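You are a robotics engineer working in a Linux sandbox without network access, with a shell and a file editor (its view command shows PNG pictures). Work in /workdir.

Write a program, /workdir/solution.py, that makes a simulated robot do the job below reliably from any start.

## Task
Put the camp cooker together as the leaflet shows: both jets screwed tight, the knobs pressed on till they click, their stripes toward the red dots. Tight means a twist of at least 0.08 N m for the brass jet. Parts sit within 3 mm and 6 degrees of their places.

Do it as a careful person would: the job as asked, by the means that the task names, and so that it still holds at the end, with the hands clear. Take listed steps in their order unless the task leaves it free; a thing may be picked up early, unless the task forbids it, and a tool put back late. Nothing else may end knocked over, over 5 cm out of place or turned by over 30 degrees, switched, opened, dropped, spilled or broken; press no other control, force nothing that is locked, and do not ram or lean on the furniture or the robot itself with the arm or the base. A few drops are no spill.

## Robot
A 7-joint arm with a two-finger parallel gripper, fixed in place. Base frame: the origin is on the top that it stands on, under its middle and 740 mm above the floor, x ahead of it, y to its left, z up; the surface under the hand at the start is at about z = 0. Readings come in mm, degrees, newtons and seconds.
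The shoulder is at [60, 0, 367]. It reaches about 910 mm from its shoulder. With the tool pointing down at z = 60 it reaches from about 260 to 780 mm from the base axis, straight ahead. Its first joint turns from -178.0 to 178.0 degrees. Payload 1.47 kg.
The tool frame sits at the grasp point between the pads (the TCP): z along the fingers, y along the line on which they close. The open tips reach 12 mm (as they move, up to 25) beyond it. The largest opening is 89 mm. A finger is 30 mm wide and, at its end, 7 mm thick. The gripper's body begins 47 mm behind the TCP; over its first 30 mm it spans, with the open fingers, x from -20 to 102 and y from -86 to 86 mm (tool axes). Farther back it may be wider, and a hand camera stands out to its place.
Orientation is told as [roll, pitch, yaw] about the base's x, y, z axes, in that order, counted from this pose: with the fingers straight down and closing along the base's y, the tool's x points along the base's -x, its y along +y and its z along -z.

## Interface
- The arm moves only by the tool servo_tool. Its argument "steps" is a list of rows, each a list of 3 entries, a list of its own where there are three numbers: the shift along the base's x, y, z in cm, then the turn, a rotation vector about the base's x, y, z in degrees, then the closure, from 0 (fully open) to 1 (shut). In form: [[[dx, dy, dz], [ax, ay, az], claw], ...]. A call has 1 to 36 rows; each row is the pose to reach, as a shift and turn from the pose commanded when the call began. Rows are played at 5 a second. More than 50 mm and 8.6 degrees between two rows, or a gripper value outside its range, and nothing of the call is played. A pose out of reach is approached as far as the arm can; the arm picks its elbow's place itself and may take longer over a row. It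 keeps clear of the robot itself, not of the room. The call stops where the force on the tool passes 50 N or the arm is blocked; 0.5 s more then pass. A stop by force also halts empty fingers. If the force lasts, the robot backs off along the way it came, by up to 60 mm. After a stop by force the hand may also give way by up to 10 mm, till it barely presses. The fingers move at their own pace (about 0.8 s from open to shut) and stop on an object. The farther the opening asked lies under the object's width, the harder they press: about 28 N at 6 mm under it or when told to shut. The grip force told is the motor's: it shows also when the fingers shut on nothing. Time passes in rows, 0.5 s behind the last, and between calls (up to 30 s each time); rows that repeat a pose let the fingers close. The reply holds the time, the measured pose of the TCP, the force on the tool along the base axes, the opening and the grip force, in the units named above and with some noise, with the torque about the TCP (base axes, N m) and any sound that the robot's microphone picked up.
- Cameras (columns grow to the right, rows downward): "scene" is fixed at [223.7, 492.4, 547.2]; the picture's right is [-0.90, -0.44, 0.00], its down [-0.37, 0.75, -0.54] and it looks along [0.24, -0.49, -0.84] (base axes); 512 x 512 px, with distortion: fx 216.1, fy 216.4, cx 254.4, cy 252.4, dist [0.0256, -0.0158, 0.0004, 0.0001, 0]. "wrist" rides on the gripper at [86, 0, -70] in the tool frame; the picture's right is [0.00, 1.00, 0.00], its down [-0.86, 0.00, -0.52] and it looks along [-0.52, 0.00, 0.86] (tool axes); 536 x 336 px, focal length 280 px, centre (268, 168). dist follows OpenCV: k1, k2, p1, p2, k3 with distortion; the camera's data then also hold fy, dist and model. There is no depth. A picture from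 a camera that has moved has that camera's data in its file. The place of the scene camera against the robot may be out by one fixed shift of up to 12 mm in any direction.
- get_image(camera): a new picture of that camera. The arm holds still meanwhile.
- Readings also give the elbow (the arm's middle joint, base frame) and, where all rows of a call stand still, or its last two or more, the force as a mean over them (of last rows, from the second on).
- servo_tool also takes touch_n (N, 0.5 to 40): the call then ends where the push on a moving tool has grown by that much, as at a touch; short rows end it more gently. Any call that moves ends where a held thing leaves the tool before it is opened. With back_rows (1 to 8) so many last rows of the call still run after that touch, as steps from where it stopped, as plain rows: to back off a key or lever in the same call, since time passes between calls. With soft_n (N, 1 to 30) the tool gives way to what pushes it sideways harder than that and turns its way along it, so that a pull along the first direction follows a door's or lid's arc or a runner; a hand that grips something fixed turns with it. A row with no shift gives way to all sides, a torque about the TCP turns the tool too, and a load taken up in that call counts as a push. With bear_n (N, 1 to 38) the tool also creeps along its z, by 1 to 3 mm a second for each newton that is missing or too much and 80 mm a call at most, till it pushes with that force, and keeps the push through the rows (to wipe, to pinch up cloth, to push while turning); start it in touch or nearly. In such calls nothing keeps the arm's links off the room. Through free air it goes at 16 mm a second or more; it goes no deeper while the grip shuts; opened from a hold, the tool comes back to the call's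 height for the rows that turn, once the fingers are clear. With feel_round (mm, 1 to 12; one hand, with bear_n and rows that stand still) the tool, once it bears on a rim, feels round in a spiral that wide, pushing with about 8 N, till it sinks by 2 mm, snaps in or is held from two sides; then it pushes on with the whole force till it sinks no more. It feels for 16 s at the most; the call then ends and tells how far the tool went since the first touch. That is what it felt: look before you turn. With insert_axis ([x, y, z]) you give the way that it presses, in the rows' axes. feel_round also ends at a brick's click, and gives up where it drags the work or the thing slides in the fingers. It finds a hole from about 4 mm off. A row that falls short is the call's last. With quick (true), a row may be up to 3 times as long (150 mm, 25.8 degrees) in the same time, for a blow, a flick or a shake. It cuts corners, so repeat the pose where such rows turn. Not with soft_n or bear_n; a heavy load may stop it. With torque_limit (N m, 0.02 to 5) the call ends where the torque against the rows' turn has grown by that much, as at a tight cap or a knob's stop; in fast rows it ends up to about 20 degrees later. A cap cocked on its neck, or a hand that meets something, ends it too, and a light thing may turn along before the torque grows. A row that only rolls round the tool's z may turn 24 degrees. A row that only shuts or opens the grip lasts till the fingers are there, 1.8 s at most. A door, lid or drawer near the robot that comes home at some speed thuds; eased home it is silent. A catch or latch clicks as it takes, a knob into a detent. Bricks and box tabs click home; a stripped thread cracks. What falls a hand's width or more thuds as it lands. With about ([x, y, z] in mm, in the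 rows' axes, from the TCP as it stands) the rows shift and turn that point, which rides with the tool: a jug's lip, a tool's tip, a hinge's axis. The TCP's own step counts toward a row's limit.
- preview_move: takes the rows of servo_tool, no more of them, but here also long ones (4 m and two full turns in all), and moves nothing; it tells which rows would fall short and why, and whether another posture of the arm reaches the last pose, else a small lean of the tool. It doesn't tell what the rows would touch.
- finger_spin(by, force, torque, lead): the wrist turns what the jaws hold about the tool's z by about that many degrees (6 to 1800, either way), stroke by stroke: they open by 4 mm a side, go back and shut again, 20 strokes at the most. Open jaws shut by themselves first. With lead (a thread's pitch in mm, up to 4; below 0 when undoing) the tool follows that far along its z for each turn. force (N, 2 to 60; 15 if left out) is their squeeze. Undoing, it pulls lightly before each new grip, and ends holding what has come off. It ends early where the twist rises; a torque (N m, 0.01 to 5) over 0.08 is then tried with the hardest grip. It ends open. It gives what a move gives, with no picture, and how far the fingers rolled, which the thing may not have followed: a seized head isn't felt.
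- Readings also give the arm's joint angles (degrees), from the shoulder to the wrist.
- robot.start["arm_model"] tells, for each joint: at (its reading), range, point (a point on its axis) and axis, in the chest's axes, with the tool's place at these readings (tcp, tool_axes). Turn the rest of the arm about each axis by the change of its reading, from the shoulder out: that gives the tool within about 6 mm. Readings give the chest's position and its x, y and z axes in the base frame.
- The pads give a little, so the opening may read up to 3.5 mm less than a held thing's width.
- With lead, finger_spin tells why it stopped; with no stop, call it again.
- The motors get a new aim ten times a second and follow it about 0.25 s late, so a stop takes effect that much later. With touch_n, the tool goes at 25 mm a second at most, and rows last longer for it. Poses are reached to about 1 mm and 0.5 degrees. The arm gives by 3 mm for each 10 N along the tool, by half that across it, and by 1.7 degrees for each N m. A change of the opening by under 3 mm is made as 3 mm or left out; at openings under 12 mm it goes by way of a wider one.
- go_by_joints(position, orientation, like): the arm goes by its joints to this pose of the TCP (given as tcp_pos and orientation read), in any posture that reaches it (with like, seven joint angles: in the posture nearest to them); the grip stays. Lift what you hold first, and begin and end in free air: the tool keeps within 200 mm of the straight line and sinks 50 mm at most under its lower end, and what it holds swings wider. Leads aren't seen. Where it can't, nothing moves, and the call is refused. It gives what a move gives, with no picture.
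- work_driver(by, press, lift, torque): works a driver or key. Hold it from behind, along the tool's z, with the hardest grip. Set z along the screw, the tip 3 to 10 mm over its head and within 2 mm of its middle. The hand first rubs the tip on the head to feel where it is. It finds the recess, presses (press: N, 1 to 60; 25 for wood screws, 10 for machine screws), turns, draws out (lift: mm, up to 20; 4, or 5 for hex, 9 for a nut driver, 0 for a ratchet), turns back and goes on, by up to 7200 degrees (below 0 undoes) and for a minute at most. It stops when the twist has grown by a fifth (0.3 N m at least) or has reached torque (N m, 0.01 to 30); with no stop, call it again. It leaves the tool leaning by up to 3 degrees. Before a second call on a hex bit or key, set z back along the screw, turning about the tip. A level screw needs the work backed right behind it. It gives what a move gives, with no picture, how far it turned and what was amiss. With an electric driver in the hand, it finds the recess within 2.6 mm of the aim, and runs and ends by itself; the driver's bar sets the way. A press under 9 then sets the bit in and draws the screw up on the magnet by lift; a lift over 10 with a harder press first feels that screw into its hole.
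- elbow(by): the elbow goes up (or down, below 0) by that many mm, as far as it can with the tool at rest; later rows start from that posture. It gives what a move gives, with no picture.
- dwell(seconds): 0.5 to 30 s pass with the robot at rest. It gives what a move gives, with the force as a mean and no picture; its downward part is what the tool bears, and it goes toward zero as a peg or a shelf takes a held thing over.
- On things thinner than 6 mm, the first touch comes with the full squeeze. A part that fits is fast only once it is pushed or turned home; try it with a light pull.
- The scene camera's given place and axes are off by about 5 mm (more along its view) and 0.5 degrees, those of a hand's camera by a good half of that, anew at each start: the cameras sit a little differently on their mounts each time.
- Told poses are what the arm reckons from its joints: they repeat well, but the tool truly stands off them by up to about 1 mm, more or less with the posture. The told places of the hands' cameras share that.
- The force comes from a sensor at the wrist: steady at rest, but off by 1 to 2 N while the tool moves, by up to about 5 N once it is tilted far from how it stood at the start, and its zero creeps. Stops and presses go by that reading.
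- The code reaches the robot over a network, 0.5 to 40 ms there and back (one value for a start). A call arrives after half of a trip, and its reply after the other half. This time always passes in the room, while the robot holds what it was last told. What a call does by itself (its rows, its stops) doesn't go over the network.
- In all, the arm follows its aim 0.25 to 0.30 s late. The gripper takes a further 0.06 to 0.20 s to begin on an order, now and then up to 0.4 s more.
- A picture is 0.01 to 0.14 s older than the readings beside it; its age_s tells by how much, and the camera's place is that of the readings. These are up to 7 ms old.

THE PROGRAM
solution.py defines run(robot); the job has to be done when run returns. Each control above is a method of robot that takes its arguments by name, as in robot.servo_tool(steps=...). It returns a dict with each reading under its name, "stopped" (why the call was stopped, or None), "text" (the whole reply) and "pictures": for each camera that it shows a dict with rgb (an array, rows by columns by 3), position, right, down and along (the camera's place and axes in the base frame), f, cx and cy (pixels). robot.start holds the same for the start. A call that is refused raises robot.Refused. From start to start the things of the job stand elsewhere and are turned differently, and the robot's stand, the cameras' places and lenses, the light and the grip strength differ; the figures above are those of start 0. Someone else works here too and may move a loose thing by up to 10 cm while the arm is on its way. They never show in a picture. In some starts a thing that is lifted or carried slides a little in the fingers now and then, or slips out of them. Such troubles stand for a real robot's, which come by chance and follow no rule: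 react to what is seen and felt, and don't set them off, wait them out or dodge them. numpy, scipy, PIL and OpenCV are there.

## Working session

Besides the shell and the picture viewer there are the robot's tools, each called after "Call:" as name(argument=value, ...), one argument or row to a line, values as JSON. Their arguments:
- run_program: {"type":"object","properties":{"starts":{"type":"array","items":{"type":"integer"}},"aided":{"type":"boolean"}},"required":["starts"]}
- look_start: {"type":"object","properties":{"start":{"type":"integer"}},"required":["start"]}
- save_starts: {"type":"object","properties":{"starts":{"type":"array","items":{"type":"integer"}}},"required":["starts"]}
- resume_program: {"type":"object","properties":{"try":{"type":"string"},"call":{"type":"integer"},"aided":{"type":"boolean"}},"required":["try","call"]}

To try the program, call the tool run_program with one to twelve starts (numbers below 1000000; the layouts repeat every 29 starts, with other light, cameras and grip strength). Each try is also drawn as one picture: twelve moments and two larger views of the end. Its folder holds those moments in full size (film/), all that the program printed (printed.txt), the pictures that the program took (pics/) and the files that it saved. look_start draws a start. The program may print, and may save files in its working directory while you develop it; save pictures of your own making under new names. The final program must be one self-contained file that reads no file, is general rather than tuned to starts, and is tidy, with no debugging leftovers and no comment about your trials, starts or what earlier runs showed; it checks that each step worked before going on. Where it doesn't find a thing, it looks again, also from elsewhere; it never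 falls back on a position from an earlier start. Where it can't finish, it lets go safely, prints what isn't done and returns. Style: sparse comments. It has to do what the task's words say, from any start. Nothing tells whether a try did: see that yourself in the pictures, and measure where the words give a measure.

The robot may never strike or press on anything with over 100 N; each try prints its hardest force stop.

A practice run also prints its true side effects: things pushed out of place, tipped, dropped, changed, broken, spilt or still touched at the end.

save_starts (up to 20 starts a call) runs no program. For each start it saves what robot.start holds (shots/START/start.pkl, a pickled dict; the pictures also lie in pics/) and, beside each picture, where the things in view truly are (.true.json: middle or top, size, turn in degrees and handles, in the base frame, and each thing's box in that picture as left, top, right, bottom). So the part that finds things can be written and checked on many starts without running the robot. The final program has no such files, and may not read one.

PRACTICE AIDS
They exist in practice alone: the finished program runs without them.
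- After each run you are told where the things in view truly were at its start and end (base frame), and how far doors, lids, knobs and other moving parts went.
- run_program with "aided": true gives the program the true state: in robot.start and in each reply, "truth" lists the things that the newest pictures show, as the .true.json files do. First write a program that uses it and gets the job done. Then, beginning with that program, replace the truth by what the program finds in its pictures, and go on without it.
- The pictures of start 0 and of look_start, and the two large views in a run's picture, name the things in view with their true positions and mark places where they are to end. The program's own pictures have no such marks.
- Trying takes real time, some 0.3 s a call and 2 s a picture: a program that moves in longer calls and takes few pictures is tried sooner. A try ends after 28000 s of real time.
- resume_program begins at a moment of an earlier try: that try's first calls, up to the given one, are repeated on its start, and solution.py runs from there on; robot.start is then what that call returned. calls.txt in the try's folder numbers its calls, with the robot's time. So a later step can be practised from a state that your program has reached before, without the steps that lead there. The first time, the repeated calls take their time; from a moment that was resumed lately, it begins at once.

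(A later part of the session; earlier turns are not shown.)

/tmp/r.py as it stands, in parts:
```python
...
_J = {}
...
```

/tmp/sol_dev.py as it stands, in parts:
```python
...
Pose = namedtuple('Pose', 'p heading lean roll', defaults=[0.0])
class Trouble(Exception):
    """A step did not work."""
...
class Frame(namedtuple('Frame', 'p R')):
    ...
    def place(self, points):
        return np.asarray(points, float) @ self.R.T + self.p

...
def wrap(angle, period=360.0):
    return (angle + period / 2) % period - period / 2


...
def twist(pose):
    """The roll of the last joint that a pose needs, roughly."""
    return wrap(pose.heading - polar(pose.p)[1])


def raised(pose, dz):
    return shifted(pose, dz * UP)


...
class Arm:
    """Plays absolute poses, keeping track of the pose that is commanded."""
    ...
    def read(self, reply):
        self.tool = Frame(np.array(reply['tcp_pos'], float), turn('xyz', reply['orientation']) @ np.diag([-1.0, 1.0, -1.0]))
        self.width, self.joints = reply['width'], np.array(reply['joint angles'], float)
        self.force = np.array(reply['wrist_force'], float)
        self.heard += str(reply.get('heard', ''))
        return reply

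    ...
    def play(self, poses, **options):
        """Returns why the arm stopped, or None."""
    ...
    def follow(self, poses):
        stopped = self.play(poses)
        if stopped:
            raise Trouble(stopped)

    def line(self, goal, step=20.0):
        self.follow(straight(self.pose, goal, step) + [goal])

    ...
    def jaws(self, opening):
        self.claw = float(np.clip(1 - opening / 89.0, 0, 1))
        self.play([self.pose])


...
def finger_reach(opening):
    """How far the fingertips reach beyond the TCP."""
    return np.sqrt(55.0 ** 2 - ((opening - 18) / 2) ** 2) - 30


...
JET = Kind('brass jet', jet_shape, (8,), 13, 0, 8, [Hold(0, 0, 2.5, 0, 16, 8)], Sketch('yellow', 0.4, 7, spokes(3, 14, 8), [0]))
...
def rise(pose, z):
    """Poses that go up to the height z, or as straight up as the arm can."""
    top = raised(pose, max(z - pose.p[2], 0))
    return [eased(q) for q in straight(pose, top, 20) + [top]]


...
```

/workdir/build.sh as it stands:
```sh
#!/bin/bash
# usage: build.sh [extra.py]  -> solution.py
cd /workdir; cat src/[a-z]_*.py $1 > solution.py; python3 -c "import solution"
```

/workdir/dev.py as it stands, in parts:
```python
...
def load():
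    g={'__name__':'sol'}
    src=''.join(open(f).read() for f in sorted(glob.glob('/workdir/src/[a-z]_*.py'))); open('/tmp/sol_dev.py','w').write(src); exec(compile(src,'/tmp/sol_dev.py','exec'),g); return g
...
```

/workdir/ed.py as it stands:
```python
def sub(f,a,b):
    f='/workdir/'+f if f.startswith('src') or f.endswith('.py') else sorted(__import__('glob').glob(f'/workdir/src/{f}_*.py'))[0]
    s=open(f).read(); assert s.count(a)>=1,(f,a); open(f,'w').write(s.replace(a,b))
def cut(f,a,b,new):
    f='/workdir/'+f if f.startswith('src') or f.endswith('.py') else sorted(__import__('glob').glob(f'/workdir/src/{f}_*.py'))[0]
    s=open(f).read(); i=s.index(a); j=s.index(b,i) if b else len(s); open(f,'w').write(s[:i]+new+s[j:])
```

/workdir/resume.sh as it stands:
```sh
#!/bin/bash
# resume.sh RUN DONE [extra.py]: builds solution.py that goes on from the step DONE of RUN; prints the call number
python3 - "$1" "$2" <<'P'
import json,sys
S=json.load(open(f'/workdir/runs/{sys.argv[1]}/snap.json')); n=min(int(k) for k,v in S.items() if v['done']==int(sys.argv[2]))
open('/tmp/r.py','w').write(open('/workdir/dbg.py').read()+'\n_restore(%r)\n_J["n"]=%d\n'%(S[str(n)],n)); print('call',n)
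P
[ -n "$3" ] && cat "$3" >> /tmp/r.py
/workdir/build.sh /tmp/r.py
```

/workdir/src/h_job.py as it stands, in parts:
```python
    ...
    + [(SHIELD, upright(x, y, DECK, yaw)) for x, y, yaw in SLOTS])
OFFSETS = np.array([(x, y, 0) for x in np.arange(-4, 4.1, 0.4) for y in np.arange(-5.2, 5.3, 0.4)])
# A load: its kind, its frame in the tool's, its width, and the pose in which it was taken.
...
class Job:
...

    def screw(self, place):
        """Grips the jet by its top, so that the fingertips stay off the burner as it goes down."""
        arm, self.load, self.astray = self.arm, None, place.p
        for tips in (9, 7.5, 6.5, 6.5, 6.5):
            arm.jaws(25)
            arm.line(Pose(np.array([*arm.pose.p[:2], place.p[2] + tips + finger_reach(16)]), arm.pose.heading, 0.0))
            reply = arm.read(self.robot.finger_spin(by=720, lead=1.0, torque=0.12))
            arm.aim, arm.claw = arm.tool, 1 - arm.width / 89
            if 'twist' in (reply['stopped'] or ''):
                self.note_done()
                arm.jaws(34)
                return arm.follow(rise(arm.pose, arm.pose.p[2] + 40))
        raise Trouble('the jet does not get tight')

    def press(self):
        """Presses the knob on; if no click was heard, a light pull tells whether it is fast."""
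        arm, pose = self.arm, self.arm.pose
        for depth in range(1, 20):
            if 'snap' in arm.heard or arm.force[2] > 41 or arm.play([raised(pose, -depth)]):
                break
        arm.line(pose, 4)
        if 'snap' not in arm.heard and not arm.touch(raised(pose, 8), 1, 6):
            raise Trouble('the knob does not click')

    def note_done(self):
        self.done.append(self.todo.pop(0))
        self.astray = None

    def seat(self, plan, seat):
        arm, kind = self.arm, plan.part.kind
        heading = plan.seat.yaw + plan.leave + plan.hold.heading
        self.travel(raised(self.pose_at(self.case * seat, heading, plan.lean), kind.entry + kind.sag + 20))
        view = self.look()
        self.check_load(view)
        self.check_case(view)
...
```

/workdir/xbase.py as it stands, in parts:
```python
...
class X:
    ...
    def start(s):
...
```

```bash
cd /workdir && cat src/a_arm.py; grep -n "JET\|def jet" -A3 src/e_parts.py | head -60
```

```text
"""Assemble the camp cooker with the hand's camera and the wrist's force sensor.

Lengths are in mm and angles in degrees. A tool pose is a point, a heading (the side
that the hand's camera stands out to), a lean about the closing line, toward the camera,
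and a roll to the side.
"""
from collections import namedtuple
from contextlib import suppress

import cv2
import numpy as np
from scipy.ndimage import gaussian_filter1d
from scipy.optimize import least_squares
from scipy.sparse import diags
from scipy.sparse.csgraph import dijkstra
from scipy.spatial.transform import Rotation

UP = np.array([0.0, 0.0, 1.0])
SHOULDER = np.array([60.0, 0.0, 367.0])
POST = np.array([-110.0, 160.0, 0.0])
Pose = namedtuple('Pose', 'p heading lean roll', defaults=[0.0])


class Trouble(Exception):
    """A step did not work."""


class Lost(Trouble):
    """Things are not where they were seen."""


class Frame(namedtuple('Frame', 'p R')):
    """A place and its axes."""

    def place(self, points):
        return np.asarray(points, float) @ self.R.T + self.p

    def local(self, points):
        return (np.asarray(points, float) - self.p) @ self.R

    def __mul__(self, other):
        return Frame(self.place(other.p), self.R @ other.R)

    def inverse(self):
        return Frame(-self.p @ self.R, self.R.T)

    @property
    def yaw(self):
        return np.degrees(np.arctan2(self.R[1, 0], self.R[0, 0]))

    @property
    def tilt(self):
        return np.degrees(np.arccos(min(self.R[2, 2], 1.0)))


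def upright(x, y, z=0.0, yaw=0.0):
    return Frame(np.array([x, y, z], float), turn('z', yaw))


def close_to(a, b, shift, swing):
    change = a.inverse() * b
    return np.linalg.norm(change.p) < shift and abs(change.yaw) < swing


def wrap(angle, period=360.0):
    return (angle + period / 2) % period - period / 2


def turn(axis, angle):
    return Rotation.from_euler(axis, angle, degrees=True).as_matrix()


def unit(angle):
    return np.array([np.cos(np.radians(angle)), np.sin(np.radians(angle)), 0.0])


def axes(heading, lean, roll=0.0):
    return turn('ZYX', [heading, lean, roll]) @ np.diag([1.0, -1.0, -1.0])


def polar(p):
    x, y = p[0] - SHOULDER[0], p[1]
    return np.hypot(x, y), np.degrees(np.arctan2(y, x))


def from_polar(radius, bearing, z):
    return SHOULDER * [1, 1, 0] + radius * unit(bearing) + z * UP


def twist(pose):
    """The roll of the last joint that a pose needs, roughly."""
    return wrap(pose.heading - polar(pose.p)[1])


def raised(pose, dz):
    return shifted(pose, dz * UP)


def shifted(pose, way):
    return pose._replace(p=pose.p + way)


def wrist_point(pose):
    """Where the sixth joint stands when the elbow is upright."""
    z = tool_at(pose).R[:, 2]
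    top = pose.p - 247 * z
    out = unit(polar(top)[1])
    out = out - z * (out @ z)
    return top - 76 * out / np.linalg.norm(out)


def strain(pose):
    """By how much a pose is too near or too far, bends the wrist back, or brings the elbow too close to the stand's post."""
    wrist, z = wrist_point(pose), tool_at(pose).R[:, 2]
    (radius, bearing), span = polar(wrist), np.linalg.norm(wrist - SHOULDER)
    rise = np.arctan2(wrist[2] - SHOULDER[2], radius) + np.arccos(np.clip((span ** 2 - 34700) / (595 * span), -1, 1))
    elbow = from_polar(298 * np.cos(rise), bearing, SHOULDER[2] + 298 * np.sin(rise))
    tool_pitch, forearm_pitch = (np.degrees(np.arctan2(way @ unit(bearing), -way[2])) for way in (z, wrist - elbow))
    return max(0.0, 146 - radius, span - 625, (125 - np.linalg.norm((elbow - POST)[:2])) / 2, 5 * (tool_pitch - forearm_pitch - 66))


def eased(pose):
    """The pose, shifted outward or inward till the arm takes it without strain."""
    step = unit(polar(pose.p)[1]) * (3 if polar(wrist_point(pose))[0] < 380 else -3)
    for _ in range(100):
        if strain(pose) == 0:
            break
        pose = shifted(pose, step)
    return pose


def tool_at(pose):
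    return Frame(pose.p, axes(*pose[1:]))


def pose_of(tool):
    return Pose(tool.p.copy(), *Rotation.from_matrix(tool.R @ np.diag([1, -1, -1])).as_euler('ZYX', degrees=True))


def straight(a, b, step):
    swing = wrap(np.subtract(b[1:], a[1:]))
    n = int(max(np.linalg.norm(b.p - a.p) / step, np.abs(swing).sum() / 8)) + 1
    return [Pose(a.p + (b.p - a.p) * t, *(a[1:] + swing * t)) for t in np.arange(1, n + 1) / n]


class Arm:
    """Plays absolute poses, keeping track of the pose that is commanded."""

    def __init__(self, robot):
        self.robot = robot
        self.claw, self.heard, self.cramped = 0.0, '', False
        self.read(robot.start)
        self.aim = self.tool

    def read(self, reply):
        self.tool = Frame(np.array(reply['tcp_pos'], float), turn('xyz', reply['orientation']) @ np.diag([-1.0, 1.0, -1.0]))
        self.width, self.joints = reply['width'], np.array(reply['joint angles'], float)
        self.force = np.array(reply['wrist_force'], float)
        self.heard += str(reply.get('heard', ''))
        return reply

    @property
    def pose(self):
        return pose_of(self.aim)

    def play(self, poses, **options):
        """Returns why the arm stopped, or None."""
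        tools = [tool_at(pose) for pose in poses]
        for first in range(0, len(tools), 36):
            rows = [[((tool.p - self.aim.p) / 10).tolist(), Rotation.from_matrix(tool.R @ self.aim.R.T).as_rotvec(degrees=True).tolist(),
                     self.claw] for tool in tools[first:first + 36]]
            reply = self.read(self.robot.servo_tool(steps=rows, **options))
            self.aim = tools[first + len(rows) - 1]
            if reply['stopped'] or 'out of reach' in reply['text']:
                self.aim, self.cramped = self.tool, not reply['stopped']
                return reply['stopped'] or 'out of reach'
        return None

    def follow(self, poses):
        stopped = self.play(poses)
        if stopped:
            raise Trouble(stopped)

    def line(self, goal, step=20.0):
        self.follow(straight(self.pose, goal, step) + [goal])

    def touch(self, goal, step=2.0, force=4.0):
        """Moves toward the goal, and tells whether something was in the way."""
        return self.play(straight(self.pose, goal, step), touch_n=force) is not None

    def wipe(self, goal):
        """Moves to the goal while bearing down lightly."""
        self.play(straight(self.pose, goal, 3), bear_n=6)
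        self.aim = self.tool

    def feel(self):
        """Bears down lightly and feels round for a hole; tells whether it found one."""
        rows = [[[0, 0, 0], [0, 0, 0], self.claw]] * 2
        reply = self.read(self.robot.servo_tool(steps=rows, bear_n=9, feel_round=4, insert_axis=[0, 0, -1]))
        self.aim = self.tool
        return 'sank' in (reply['stopped'] or '')

    def hop(self, pose, like=None):
        """Goes by the joints, so that the elbow ends upright."""
        orientation = Rotation.from_matrix(tool_at(pose).R @ np.diag([-1, 1, -1])).as_euler('xyz', degrees=True)
        like = like or [polar(pose.p)[1], -20, 0, 140, 0, 50, -twist(pose)]
        reply = self.read(self.robot.go_by_joints(position=pose.p.tolist(), orientation=orientation.tolist(), like=like))
        self.aim = self.tool if reply['stopped'] else tool_at(pose)
        if reply['stopped']:
            raise Trouble(reply['stopped'])
        self.follow([pose])

    def glide(self, way, step):
        """Follows a way round the robot; the elbow sags sideways in swings and turns, and is set upright again."""
        rows = [row for a, b in zip([self.pose] + way, way) for row in straight(a, b, step)]
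        while rows:
            start = self.pose
            swung = [abs(polar(row.p)[1] - polar(start.p)[1]) > 35 or abs(twist(row) - twist(start)) > polar(row.p)[0] / 4 for row in rows]
            count = swung.index(True) + 1 if any(swung) else len(rows)
            self.follow(rows[:count])
            rows, (first, second, third, *rest) = rows[count:], self.joints.tolist()
            if abs(third) > 14:
                with suppress(self.robot.Refused):
                    self.hop(self.pose, [first + third, second, 0, *rest])

    def untangle(self):
        """Brings the arm back to its usual posture if it has left it; drawing the hand outward frees the elbow from the post."""
        for _ in range(5 * bool(self.cramped or abs(self.joints[2]) > 35 or abs(self.joints[4]) > 85 or self.pose.lean < -35)):
            blocked = self.play(rise(self.pose, 200))
            (radius, bearing), self.cramped = polar(self.tool.p), False
            if not blocked:
                with suppress(self.robot.Refused):
                    return self.hop(eased(Pose(from_polar(max(radius, 340), bearing, 240), bearing, 0.0)))
            self.touch(shifted(self.pose, 35 * np.sign(450 - radius) * unit(bearing) + 10 * UP), 8)

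    def jaws(self, opening):
        self.claw = float(np.clip(1 - opening / 89.0, 0, 1))
        self.play([self.pose])
3:def jet_shape(eye):
4-    return outline(eye, [(7.8, 0.3), (7.8, 10.7), (6.4, 11.9)], 32, 0)
5-
6-
--
96:JET = Kind('brass jet', jet_shape, (8,), 13, 0, 8, [Hold(0, 0, 2.5, 0, 16, 8)], Sketch('yellow', 0.4, 7, spokes(3, 14, 8), [0]))
97:JET.leans = [0]
98-DISH = Kind('drip dish', dish_shape, (45,), 14, 0, 14, [Hold(0, y, 4.5, 0, 5, 0) for y in (42.5, -42.5)],
99-            Sketch('pale', 0.1, 4, spokes(21, 10) + spokes(36, 54), [0]))
100-RINGS = ring('large burner ring', 27), ring('small burner ring', 22)
```

```bash
cd /workdir && cat > /tmp/y.py <<'E'
def _run(robot):
    arm = Arm(robot); arm.claw = 1 - arm.width / 89
    print(robot.start['text'][-900:])
    def yaw(full=False):
        robot.get_image(camera='wrist')
        return [t if full else t['yaw'] for t in _J['truth'] if t['name'] == JET.name and t['centre'][2] > 50]
    print(yaw(True))
    for k in range(3):
        r = arm.read(robot.finger_spin(by=60, lead=1.0, torque=0.12)); arm.aim, arm.claw = arm.tool, 1 - arm.width / 89
        print(r['stopped'], r.get('fingers rolled'), r.get('strokes'), r['tcp_pos'], r['orientation'], yaw(), r.get('heard', ''))
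    arm.jaws(0); arm.play([arm.pose] * 3); p = arm.pose
    for k in range(0, 10):
        arm.play([p._replace(heading=p.heading - 3 * k)] * 2); r = robot.dwell(seconds=1)
        print(k, r['orientation'][2], r['wrist_torque'], r['wrist_force'], r['width'], yaw(), r.get('heard', ''))
        if abs(r['wrist_torque'][2]) > 0.2: break
    arm.jaws(30); print(yaw()); arm.line(raised(arm.pose, 40)); _J['job'] = Job(robot); _J['job'].todo = []
E
./resume.sh 075_start97 0 /tmp/y.py
```

```text
call 54
```

Call:
resume_program(
  try="075_start97",
  call=76,
  aided=true,
)

```text
start 97: the program ran to its end; ended at 298 s after 42 calls; force stops 0; side effects: none; picture: runs/079_start97/film.png
truly, at the start (base frame, mm): cooker case middle [335.0, -26.0, 39.0], turned -102.0 degrees; drip dish middle [181.0, 431.0, 7.0], turned -44.0 degrees; large burner ring middle [479.0, -547.0, 17.0], turned -86.0 degrees; large burner cap middle [237.0, -459.0, 8.0], turned 170.0 degrees; pan support middle [177.0, 283.0, 31.0], turned -32.0 degrees; drip dish middle [436.0, -311.0, 7.0], turned -92.0 degrees; small burner ring middle [340.0, -357.0, 17.0], turned -75.0 degrees; small burner cap middle [271.0, -315.0, 8.0], turned -91.0 degrees; pan support middle [151.0, -337.0, 31.0], turned 84.0 degrees; wind shield middle [362.0, 260.0, 49.0], turned -88.0 degrees; wind shield middle [404.0, 262.0, 49.0], turned -88.0 degrees; wind shield middle [446.0, 263.0, 49.0], turned -88.0 degrees; wind shield middle [488.0, 265.0, 49.0], turned -88.0 degrees; gas knob middle [267.0, -550.0, 13.0], turned 84.0 degrees; gas knob middle [536.0, -337.0, 13.0], turned 13.0 degrees; shield rack middle [423.0, 263.0, 13.0], turned -88.0 degrees
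truly, at the end (base frame, mm): cooker case middle [335.0, -26.0, 39.0], turned -102.0 degrees; drip dish middle [181.0, 431.0, 7.0], turned -44.0 degrees; large burner cap middle [237.0, -459.0, 8.0], turned 170.0 degrees; pan support middle [177.0, 283.0, 31.0], turned -32.0 degrees; small burner cap middle [271.0, -315.0, 8.0], turned -91.0 degrees; pan support middle [151.0, -337.0, 31.0], turned 84.0 degrees; wind shield middle [362.0, 260.0, 49.0], turned -88.0 degrees; wind shield middle [404.0, 262.0, 49.0], turned -88.0 degrees; wind shield middle [446.0, 263.0, 49.0], turned -88.0 degrees; wind shield middle [488.0, 265.0, 49.0], turned -88.0 degrees; brass jet middle [364.0, 57.0, 76.0], turned -38.0 degrees; gas knob middle [267.0, -550.0, 13.0], turned 84.0 degrees; shield rack middle [423.0, 263.0, 13.0], turned -88.0 degrees; cooker leaflet middle [658.0, -80.0, 133.0], turned -89.0 degrees
t: 233.2
tcp_pos: [364.4, 56.7, 100.0]
orientation: [-0.9, 0.2, -170.3]
wrist_force: [-0.1, -0.1, 0.1]
mean force: [0.06, -0.12, 0.08]
wrist_torque: [0.02, -0.02, -0.01]
width: 24.7
finger_force: 0.1
joint angles: [3.4, 3.1, 6.9, 161.6, 2.2, 15.1, -1.5]
elbow: [128.0, 10.1, 657.1]
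chest position: [-0.1, 0.0, 367.0]
chest axes: [[1.0, 0.0, 0.0], [0.0, 1.0, 0.0], [0.0, 0.0, 1.0]]
fingers rolled: 697.0
strokes: 7
stopped: the twist at the wrist rose to the torque asked for
[{'name': 'brass jet', 'centre': [364.0, 57.0, 76.0], 'size': [16.0, 16.0, 13.0], 'yaw': -24.0, 'tilt': 0, 'foot_top_z': [69.0, 82.0]}]
the twist at the wrist rose to the torque asked for 1.0 2 [364.2, 56.6, 99.6] [-1.0, 0.0, 174.5] [-28.0] 
the twist at the wrist rose to the torque asked for 1.0 2 [364.2, 56.6, 99.5] [-0.9, 0.0, 169.2] [-34.0] 
the twist at the wrist rose to the torque asked for 1.0 2 [364.5, 56.7, 99.4] [-0.7, 0.1, 166.5] [-36.0] 
0 166.5 [0.03, 0.01, -0.02] [0.1, -0.3, 0.1] 15.6 [-36.0] 
1 163.7 [0.05, -0.04, 0.05] [0.0, -0.5, 0.0] 15.6 [-38.0] 
2 160.9 [0.03, -0.01, 0.17] [0.2, -0.6, 0.1] 15.6 [-38.0] 
3 157.8 [0.02, -0.01, 0.09] [0.3, -0.5, 0.2] 15.2 [-38.0] 
4 154.9 [0.04, -0.01, 0.12] [-0.3, -0.3, 0.1] 15.6 [-38.0] 
5 152.0 [-0.02, 0.04, 0.09] [0.4, -0.2, 0.1] 15.6 [-38.0] 
6 148.6 [0.13, -0.06, 0.06] [-0.4, -0.6, 0.0] 16.0 [-38.0] 
7 145.7 [0.04, 0.0, 0.07] [0.0, -0.6, 0.1] 16.0 [-38.0] 
8 142.7 [0.03, 0.02, 0.05] [-0.1, -0.3, 0.1] 16.0 [-38.0] 
9 139.5 [0.01, 0.02, 0.04] [0.2, -0.6, 0.1] 16.0 [-38.0] 
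[-38.0]

END 298.3 todo []
```

```bash
cd /workdir && grep -il "crack" runs/*/log.txt runs/*/printed.txt | head; cat ed.py; grep -n "until" *.py | head -5; python3 - <<'E'
import pickle,glob
s=pickle.load(open(sorted(glob.glob('/workdir/shots/*/start.pkl'))[0],'rb'))
print([j['range'] for j in s['arm_model']['joints']] if 'joints' in s['arm_model'] else s['arm_model'].keys())
E
grep -n "def finger_reach" -A4 src/*.py; grep -n "def plan_move" -B12 -A32 src/g_room.py
```

```text
def sub(f,a,b):
    f='/workdir/'+f if f.startswith('src') or f.endswith('.py') else sorted(__import__('glob').glob(f'/workdir/src/{f}_*.py'))[0]
    s=open(f).read(); assert s.count(a)>=1,(f,a); open(f,'w').write(s.replace(a,b))
def cut(f,a,b,new):
    f='/workdir/'+f if f.startswith('src') or f.endswith('.py') else sorted(__import__('glob').glob(f'/workdir/src/{f}_*.py'))[0]
    s=open(f).read(); i=s.index(a); j=s.index(b,i) if b else len(s); open(f,'w').write(s[:i]+new+s[j:])
drill2.py:26:    if _J['tries'] > 6 or len(job.done) >= _J.get('until', 99): job.todo.clear(); return
dict_keys(['at', 'range', 'point', 'axis', 'slides', 'tcp', 'tool_axes'])
src/b_view.py:5:def finger_reach(opening):
src/b_view.py-6-    """How far the fingertips reach beyond the TCP."""
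src/b_view.py-7-    return np.sqrt(55.0 ** 2 - ((opening - 18) / 2) ** 2) - 30
src/b_view.py-8-
src/b_view.py-9-
71-        tight = max(strain(pose), strain(raised(pose, lift)))
72-        cost = (twist(pose) / 90) ** 2 + tight
73-        if abs(twist(pose)) < 155 and tight < 25 and cost < best[0]:
74-            room = gap(blocks, tool_at(pose).place(hand))
75-            if room > 1:
76-                best = min(best, (cost + max(0, 12 - room) ** 2 / 5, spin))
77-    return best
78-
79-
80-Plan = namedtuple('Plan', 'cost part seat hold lean take leave')
81-
82-
83:def plan_move(part, seat, blocks, holds, leans):
84-    """The cheapest hold, lean and turns that bring the part to the seat."""
85-    best = Plan(np.inf, part, seat, None, 0, 0, 0)
86-    for lean in leans:
87-        for hold in holds:
88-            cost = abs(lean) / 3 + (lean / 12) ** 2
89-            if cost < best.cost:
90-                taking, take = best_spin(part.kind, hold, part.frame, lean, blocks, 10)
91-                leaving, leave = best_spin(part.kind, hold, seat, lean, blocks, part.kind.entry + 5)
92-                if cost + taking + leaving < best.cost:
93-                    best = Plan(cost + taking + leaving, part, seat, hold, lean, take, leave)
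94-    return best
95-
96-
97-def plan_seating(part, seat, blocks):
98-    return plan_move(part, seat, blocks, part.kind.holds, part.kind.leans)
99-
100-
101-def free_spots(table, blocks):
102-    """Spots among the known places on the table, the roomiest and handiest first, as (cost, spot)."""
103-    hull = cv2.convexHull(np.array(table, np.float32)[:, :2].copy())
104-    spots = [from_polar(radius, bearing, 0) for radius in range(300, 640, 30) for bearing in range(-88, 89, 4)]
105-    patch = np.vstack([circle(radius, 0, 16)[:, :3] for radius in (0, 25, 50)])
106-    return sorted(((40 - gap(blocks, patch + spot) + abs(polar(spot)[0] - 380) / 20, spot) for spot in spots
107-                   if cv2.pointPolygonTest(hull, spot[:2].tolist(), False) > 0), key=lambda s: s[0])
108-
109-
110-def plan_detour(part, seat, blocks, table):
111-    """Sets the part down on a free spot, turned so that it can be seated from there."""
112-    best = Plan(np.inf, part, seat, None, 0, 0, 0)
113-    for _, spot in free_spots(table, blocks)[:3]:
114-        for yaw in (90, -90):
115-            rest = upright(*spot, polar(spot)[1] + yaw)
```

```bash
cd /workdir && python3 - <<'E'
import pickle,glob
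s=pickle.load(open(sorted(glob.glob('/workdir/shots/*/start.pkl'))[0],'rb'))
print(s['arm_model']['range'])
E
./py <<'E'
from ed import *
sub('a',"        self.force = np.array(reply['wrist_force'], float)\n","        self.force, self.torque = np.array(reply['wrist_force'], float), reply['wrist_torque'][2]\n")
cut('h',"    def screw(self, place):","    def press(self):",'''    def screw(self, place):
        """Grips the jet by its top, so that the fingertips stay off the burner as it goes down."""
        arm, self.load, self.astray = self.arm, None, place.p

        def open_at(tips):
            arm.jaws(25)
            arm.line(Pose(np.array([*arm.pose.p[:2], place.p[2] + tips + finger_reach(16)]), arm.pose.heading, 0.0))

        for tips in (9, 7.5, 6.5, 6.5, 6.5):
            open_at(tips)
            reply = arm.read(self.robot.finger_spin(by=720, lead=1.0, torque=0.12))
            arm.aim, arm.claw = arm.tool, 1 - arm.width / 89
            if 'twist' in (reply['stopped'] or ''):
                open_at(5.5)
                if self.tighten() > TIGHT:
                    self.note_done()
                    arm.jaws(34)
                    return arm.follow(rise(arm.pose, arm.pose.p[2] + 40))
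        raise Trouble('the jet does not get tight')

    def tighten(self):
        """Turns the jet on in small steps, and returns the greatest twist that it bore at rest."""
        arm, borne = self.arm, 0.0
        arm.line(arm.pose._replace(heading=arm.pose.heading + max(0.0, -60 - twist(arm.pose))))
        pose, calm = arm.pose, arm.torque
        arm.jaws(0)
        for angle in np.arange(1.5, 100, 1.5):
            arm.follow([pose._replace(heading=pose.heading - angle)] * 2)
            borne = max(borne, arm.torque - calm)
            if borne > 1.3 * TIGHT:
                break
        return borne

''')
sub('h',"OFFSETS = np.array(","TIGHT = 0.08\nOFFSETS = np.array(")
E
cat > /tmp/z.py <<'E'

_tighten = Job.tighten
def _t(job):
    def yaw():
        job.robot.get_image(camera='wrist')
        return [t['yaw'] for t in _J['truth'] if t['name'] == JET.name and np.linalg.norm(np.array(t['centre']) - job.arm.tool.p) < 50]
    seq, read = [], Arm.read
    def rd(arm, r): seq.append(int(round(100 * r['wrist_torque'][2]))); return read(arm, r)
    y0, h0, j7 = yaw(), job.arm.pose.heading, job.arm.joints[6]
    Arm.read = rd
    try: b = _tighten(job)
    finally: Arm.read = read
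    y1, p = yaw(), job.arm.pose
    print('TIGHTEN j7 %.0f z %.1f' % (j7, job.arm.tool.p[2]), y0, '->', y1, 'rolled %.1f' % wrap(p.heading - h0), '%.2f' % b, seq, job.arm.force, job.arm.heard)
    more = []
    for k in range(1, 5):
        job.arm.play([p._replace(heading=p.heading - 1.5 * k)] * 2); more.append(job.arm.torque)
    print('   on', more, yaw(), job.arm.heard)
    return b
Job.tighten = _t
_adv = Job.advance
def _a(job):
    if len(job.done) >= 2: return job.todo.clear()
    return _adv(job)
Job.advance = _a
E
cat dbg.py /tmp/z.py > /tmp/x.py; ./build.sh /tmp/x.py
```

```text
[[-175.0, 175.0], [-116.0, 118.0], [-175.0, 175.0], [-3.0, 181.0], [-175.0, 175.0], [-95.0, 178.0], [-175.0, 175.0]]
```

Call:
run_program(
  starts=[116,117,118,119],
  aided=true,
)

```text
start 116: the program ran to its end; ended at 422 s after 138 calls; force stops 0; side effects: none; picture: runs/080_start116/film.png
truly, at the start (base frame, mm): cooker case middle [272.0, 111.0, 39.0], turned -98.0 degrees; drip dish middle [69.0, 416.0, 7.0], turned -103.0 degrees; large burner ring middle [509.0, -414.0, 17.0], turned 88.0 degrees; large burner cap middle [179.0, -181.0, 8.0], turned -58.0 degrees; pan support middle [220.0, 365.0, 31.0], turned -90.0 degrees; drip dish middle [446.0, -167.0, 7.0], turned -93.0 degrees; small burner ring middle [342.0, -170.0, 17.0], turned -148.0 degrees; small burner cap middle [138.0, -302.0, 8.0], turned -93.0 degrees; pan support middle [463.0, -285.0, 31.0], turned 87.0 degrees; wind shield middle [400.0, 400.0, 49.0], turned -80.0 degrees; wind shield middle [442.0, 407.0, 49.0], turned -80.0 degrees; wind shield middle [483.0, 414.0, 49.0], turned -80.0 degrees; wind shield middle [524.0, 421.0, 49.0], turned -80.0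 degrees; gas knob middle [264.0, -158.0, 13.0], turned -134.0 degrees; gas knob middle [448.0, 61.0, 13.0], turned 176.0 degrees
truly, at the end (base frame, mm): cooker case middle [271.0, 111.0, 39.0], turned -98.0 degrees; drip dish middle [69.0, 416.0, 7.0], turned -103.0 degrees; large burner ring middle [509.0, -414.0, 17.0], turned 88.0 degrees; large burner cap middle [179.0, -181.0, 8.0], turned -58.0 degrees; pan support middle [220.0, 365.0, 31.0], turned -90.0 degrees; drip dish middle [446.0, -167.0, 7.0], turned -93.0 degrees; small burner ring middle [342.0, -170.0, 17.0], turned -148.0 degrees; small burner cap middle [138.0, -302.0, 8.0], turned -93.0 degrees; pan support middle [463.0, -285.0, 31.0], turned 87.0 degrees; wind shield middle [400.0, 400.0, 49.0], turned -80.0 degrees; wind shield middle [442.0, 407.0, 49.0], turned -80.0 degrees; wind shield middle [483.0, 414.0, 49.0], turned -80.0 degrees; wind shield middle [524.0, 421.0, 49.0], turned -80.0 degrees; brass jet middle [272.0, 37.0, 76.0], turned 155.0 degrees; gas knob middle [264.0, -158.0, 13.0], turned -134.0 degrees; brass jet middle [296.0, 195.0, 76.0], turned 43.0 degrees
TIGHTEN j7 -15 z 100.0 [43.0] -> [43.0] rolled -1.5 0.18 [1, 3, 19] [-0.2 -0.7  0.9] 
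   on [0.18, 0.18, 0.18, 0.2] [43.0] 
TIGHTEN j7 9 z 100.1 [155.0] -> [154.0] rolled -1.5 0.15 [2, 2, 17] [-0.4 -0.8  0.5] 
   on [0.21, 0.21, 0.18, 0.15] [154.0] 
[52 #14 71s] SURVEY 16 of 16 [276.9 118.    0. ] -98.3 [ 0.3  1.7 -3.3  0.1  0.2  0.   0.   0.  -0.1] [564.  6
END 421.6 todo []

start 117: the program ran to its end; ended at 441 s after 150 calls; force stops 0; side effects: none; picture: runs/080_start117/film.png
truly, at the start (base frame, mm): cooker case middle [351.0, 59.0, 39.0], turned -107.0 degrees; drip dish middle [312.0, 543.0, 7.0], turned 102.0 degrees; large burner ring middle [315.0, -477.0, 17.0], turned -54.0 degrees; large burner cap middle [165.0, -400.0, 8.0], turned -10.0 degrees; pan support middle [62.0, 320.0, 31.0], turned -16.0 degrees; drip dish middle [435.0, -272.0, 7.0], turned -112.0 degrees; small burner ring middle [247.0, -222.0, 17.0], turned 168.0 degrees; small burner cap middle [254.0, -380.0, 8.0], turned 148.0 degrees; pan support middle [450.0, -444.0, 31.0], turned 154.0 degrees; wind shield middle [244.0, 368.0, 49.0], turned -94.0 degrees; wind shield middle [286.0, 365.0, 49.0], turned -94.0 degrees; wind shield middle [328.0, 362.0, 49.0], turned -94.0 degrees; wind shield middle [370.0, 359.0, 49.0], turned -94.0 degrees; gas knob middle [22.0, -282.0, 13.0], turned -66.0 degrees; brass jet middle [311.0, -296.0, 7.0], turned 131.0 degrees; gas knob middle [540.0, -293.0, 13.0], turned 34.0 degrees
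truly, at the end (base frame, mm): cooker case middle [350.0, 60.0, 39.0], turned -107.0 degrees; drip dish middle [312.0, 543.0, 7.0], turned 102.0 degrees; large burner cap middle [165.0, -400.0, 8.0], turned -10.0 degrees; pan support middle [62.0, 320.0, 31.0], turned -16.0 degrees; drip dish middle [435.0, -272.0, 7.0], turned -112.0 degrees; small burner ring middle [247.0, -222.0, 17.0], turned 168.0 degrees; small burner cap middle [254.0, -380.0, 8.0], turned 148.0 degrees; pan support middle [450.0, -444.0, 31.0], turned 154.0 degrees; wind shield middle [244.0, 368.0, 49.0], turned -94.0 degrees; wind shield middle [286.0, 365.0, 49.0], turned -94.0 degrees; wind shield middle [328.0, 362.0, 49.0], turned -94.0 degrees; wind shield middle [370.0, 359.0, 49.0], turned -94.0 degrees; brass jet middle [340.0, -14.0, 76.0], turned -19.0 degrees; gas knob middle [22.0, -282.0, 13.0], turned -66.0 degrees; brass jet middle [387.0, 139.0, 76.0], turned -156.0 degrees; gas knob middle [540.0, -293.0, 13.0], turned 34.0 degrees
TIGHTEN j7 5 z 99.0 [-139.0] -> [-152.0] rolled -16.5 0.11 [1, -2, 7, 8, 7, 8, 8, 9, 10, 9, 8, 11, 12] [ 0.1 -0.2  0.3] 
   on [0.12, 0.14, 0.12, 0.18] [-156.0] 
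TIGHTEN j7 -6 z 99.6 [-18.0] -> [-19.0] rolled -1.5 0.18 [1, 2, 19] [ 0.4 -0.4  0.1] 
   on [0.19, 0.23, 0.2, 0.18] [-19.0] 
[50 #14 73s] SURVEY 16 of 16 [355.5  65.2   0. ] -106.7 [ 0.5  1.1 -1.2  0.2 -0.3  0.   0.1 -0.  -0.2] [546.  
[95 #20 266s] BRASS JET [ 161.2 -166.4] cost 11 lean 9 detour r192 b-58 t-1 r298 b-72 t0
END 440.6 todo []

start 118: the program ran to its end; ended at 400 s after 128 calls; force stops 0; side effects: none; picture: runs/080_start118/film.png
truly, at the start (base frame, mm): cooker case middle [282.0, 26.0, 39.0], turned -95.0 degrees; drip dish middle [252.0, 495.0, 7.0], turned -72.0 degrees; large burner ring middle [72.0, -192.0, 17.0], turned -31.0 degrees; large burner cap middle [244.0, -416.0, 8.0], turned 52.0 degrees; pan support middle [156.0, 308.0, 31.0], turned 157.0 degrees; drip dish middle [428.0, -238.0, 7.0], turned -77.0 degrees; small burner ring middle [337.0, -281.0, 17.0], turned -89.0 degrees; small burner cap middle [170.0, -241.0, 8.0], turned 169.0 degrees; pan support middle [478.0, -408.0, 31.0], turned -92.0 degrees; wind shield middle [394.0, 342.0, 49.0], turned -87.0 degrees; wind shield middle [436.0, 344.0, 49.0], turned -87.0 degrees; wind shield middle [478.0, 346.0, 49.0], turned -87.0 degrees; wind shield middle [520.0, 348.0, 49.0], turned -87.0 degrees; brass jet middle [346.0, -190.0, 7.0], turned -21.0 degrees; gas knob middle [467.0, -121.0, 13.0], turned -47.0 degrees; brass jet middle [489.0, -326.0, 7.0], turned 168.0 degrees
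truly, at the end (base frame, mm): cooker case middle [282.0, 26.0, 39.0], turned -95.0 degrees; drip dish middle [252.0, 495.0, 7.0], turned -72.0 degrees; large burner ring middle [72.0, -192.0, 17.0], turned -31.0 degrees; large burner cap middle [244.0, -416.0, 8.0], turned 52.0 degrees; pan support middle [156.0, 308.0, 31.0], turned 157.0 degrees; drip dish middle [428.0, -238.0, 7.0], turned -77.0 degrees; small burner ring middle [337.0, -281.0, 17.0], turned -89.0 degrees; small burner cap middle [170.0, -241.0, 8.0], turned 169.0 degrees; pan support middle [478.0, -408.0, 31.0], turned -92.0 degrees; wind shield middle [394.0, 342.0, 49.0], turned -87.0 degrees; wind shield middle [436.0, 344.0, 49.0], turned -87.0 degrees; wind shield middle [478.0, 346.0, 49.0], turned -87.0 degrees; wind shield middle [520.0, 348.0, 49.0], turned -87.0 degrees; brass jet middle [288.0, -48.0, 76.0], turned 47.0 degrees; gas knob middle [467.0, -121.0, 13.0], turned -47.0 degrees; brass jet middle [300.0, 112.0, 76.0], turned -94.0 degrees
TIGHTEN j7 -2 z 99.0 [-88.0] -> [-89.0] rolled -1.5 0.11 [1, 0, 12] [ 0.2 -0.3 -0.2] 
   on [0.11, 0.12, 0.11, 0.14] [-94.0] 
TIGHTEN j7 4 z 99.5 [52.0] -> [52.0] rolled -1.5 0.11 [0, 0, 11] [ 0.  -0.2 -0.4] 
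   on [0.1, 0.11, 0.12, 0.11] [47.0] 
[57 #14 76s] SURVEY 16 of 16 [285.8  32.7   0. ] -94.6 [ 1.3  0.2 -2.7  0.   0.2 -0.   0.1 -0.   0.3] [566.  2
END 400.1 todo []

start 119: the program ran to its end; ended at 451 s after 157 calls; force stops 0; side effects: none; picture: runs/080_start119/film.png
truly, at the start (base frame, mm): cooker case middle [377.0, 146.0, 39.0], turned -97.0 degrees; drip dish middle [277.0, 563.0, 7.0], turned -166.0 degrees; large burner ring middle [397.0, -220.0, 17.0], turned -149.0 degrees; large burner cap middle [230.0, -324.0, 8.0], turned -14.0 degrees; pan support middle [70.0, 367.0, 31.0], turned 130.0 degrees; drip dish middle [593.0, -209.0, 7.0], turned 106.0 degrees; small burner ring middle [217.0, -209.0, 17.0], turned 101.0 degrees; small burner cap middle [278.0, -125.0, 8.0], turned -67.0 degrees; pan support middle [460.0, -361.0, 31.0], turned 35.0 degrees; wind shield middle [412.0, 493.0, 49.0], turned -88.0 degrees; wind shield middle [454.0, 495.0, 49.0], turned -88.0 degrees; wind shield middle [496.0, 496.0, 49.0], turned -88.0 degrees; gas knob middle [416.0, -83.0, 13.0], turned 5.0 degrees; brass jet middle [371.0, -120.0, 7.0], turned -3.0 degrees; gas knob middle [91.0, -189.0, 13.0], turned -70.0 degrees; cooker leaflet middle [650.0, 112.0, 133.0], turned -96.0 degrees
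truly, at the end (base frame, mm): cooker case middle [377.0, 145.0, 39.0], turned -97.0 degrees; drip dish middle [277.0, 563.0, 7.0], turned -166.0 degrees; large burner ring middle [397.0, -220.0, 17.0], turned -149.0 degrees; large burner cap middle [230.0, -324.0, 8.0], turned -14.0 degrees; pan support middle [70.0, 367.0, 31.0], turned 130.0 degrees; drip dish middle [593.0, -209.0, 7.0], turned 106.0 degrees; small burner ring middle [217.0, -209.0, 17.0], turned 101.0 degrees; small burner cap middle [278.0, -125.0, 8.0], turned -67.0 degrees; pan support middle [460.0, -361.0, 31.0], turned 35.0 degrees; wind shield middle [370.0, 492.0, 49.0], turned -88.0 degrees; wind shield middle [412.0, 493.0, 49.0], turned -88.0 degrees; wind shield middle [454.0, 495.0, 49.0], turned -88.0 degrees; wind shield middle [496.0, 496.0, 49.0], turned -88.0 degrees; brass jet middle [380.0, 72.0, 76.0], turned -72.0 degrees; gas knob middle [416.0, -83.0, 13.0], turned 5.0 degrees; brass jet middle [399.0, 230.0, 76.0], turned 29.0 degrees
TIGHTEN j7 105 z 99.6 [30.0] -> [29.0] rolled 41.7 0.18 [0, -2, 7, 6, 3, 6, 2, 4, 9, 9, 8, 18] [-0.2  0.  -0.2] 
   on [0.21, 0.18, 0.12, 0.19] [29.0] 
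TIGHTEN j7 10 z 100.1 [-65.0] -> [-68.0] rolled -6.0 0.11 [1, -4, 10, 11, 11, 12] [-0.1 -0.2 -0.1] 
   on [0.12, 0.11, 0.19, 0.22] [-72.0] 
[51 #14 76s] SURVEY 16 of 16 [380.8 152.3   0. ] -96.9 [ 2.4  0.3  1.1 -0.2 -0.  -0.   0.   0.2  0.2] [558. 12
[98 #20 259s] BRASS JET [208.7  -9.4] cost 16 lean 18 detour r147 b-3 t-16 r418 b68 t0
END 450.6 todo []
```

```bash
cd /workdir
./py <<'E'
from ed import *
sub('h',"if self.tighten() > TIGHT:","if self.tighten() > 1.25 * TIGHT:")
sub('h',"if borne > 1.3 * TIGHT:","if borne > 1.8 * TIGHT:")
E
cat dbg.py /tmp/z.py > /tmp/x.py; ./build.sh /tmp/x.py
```

```text
(no output)
```

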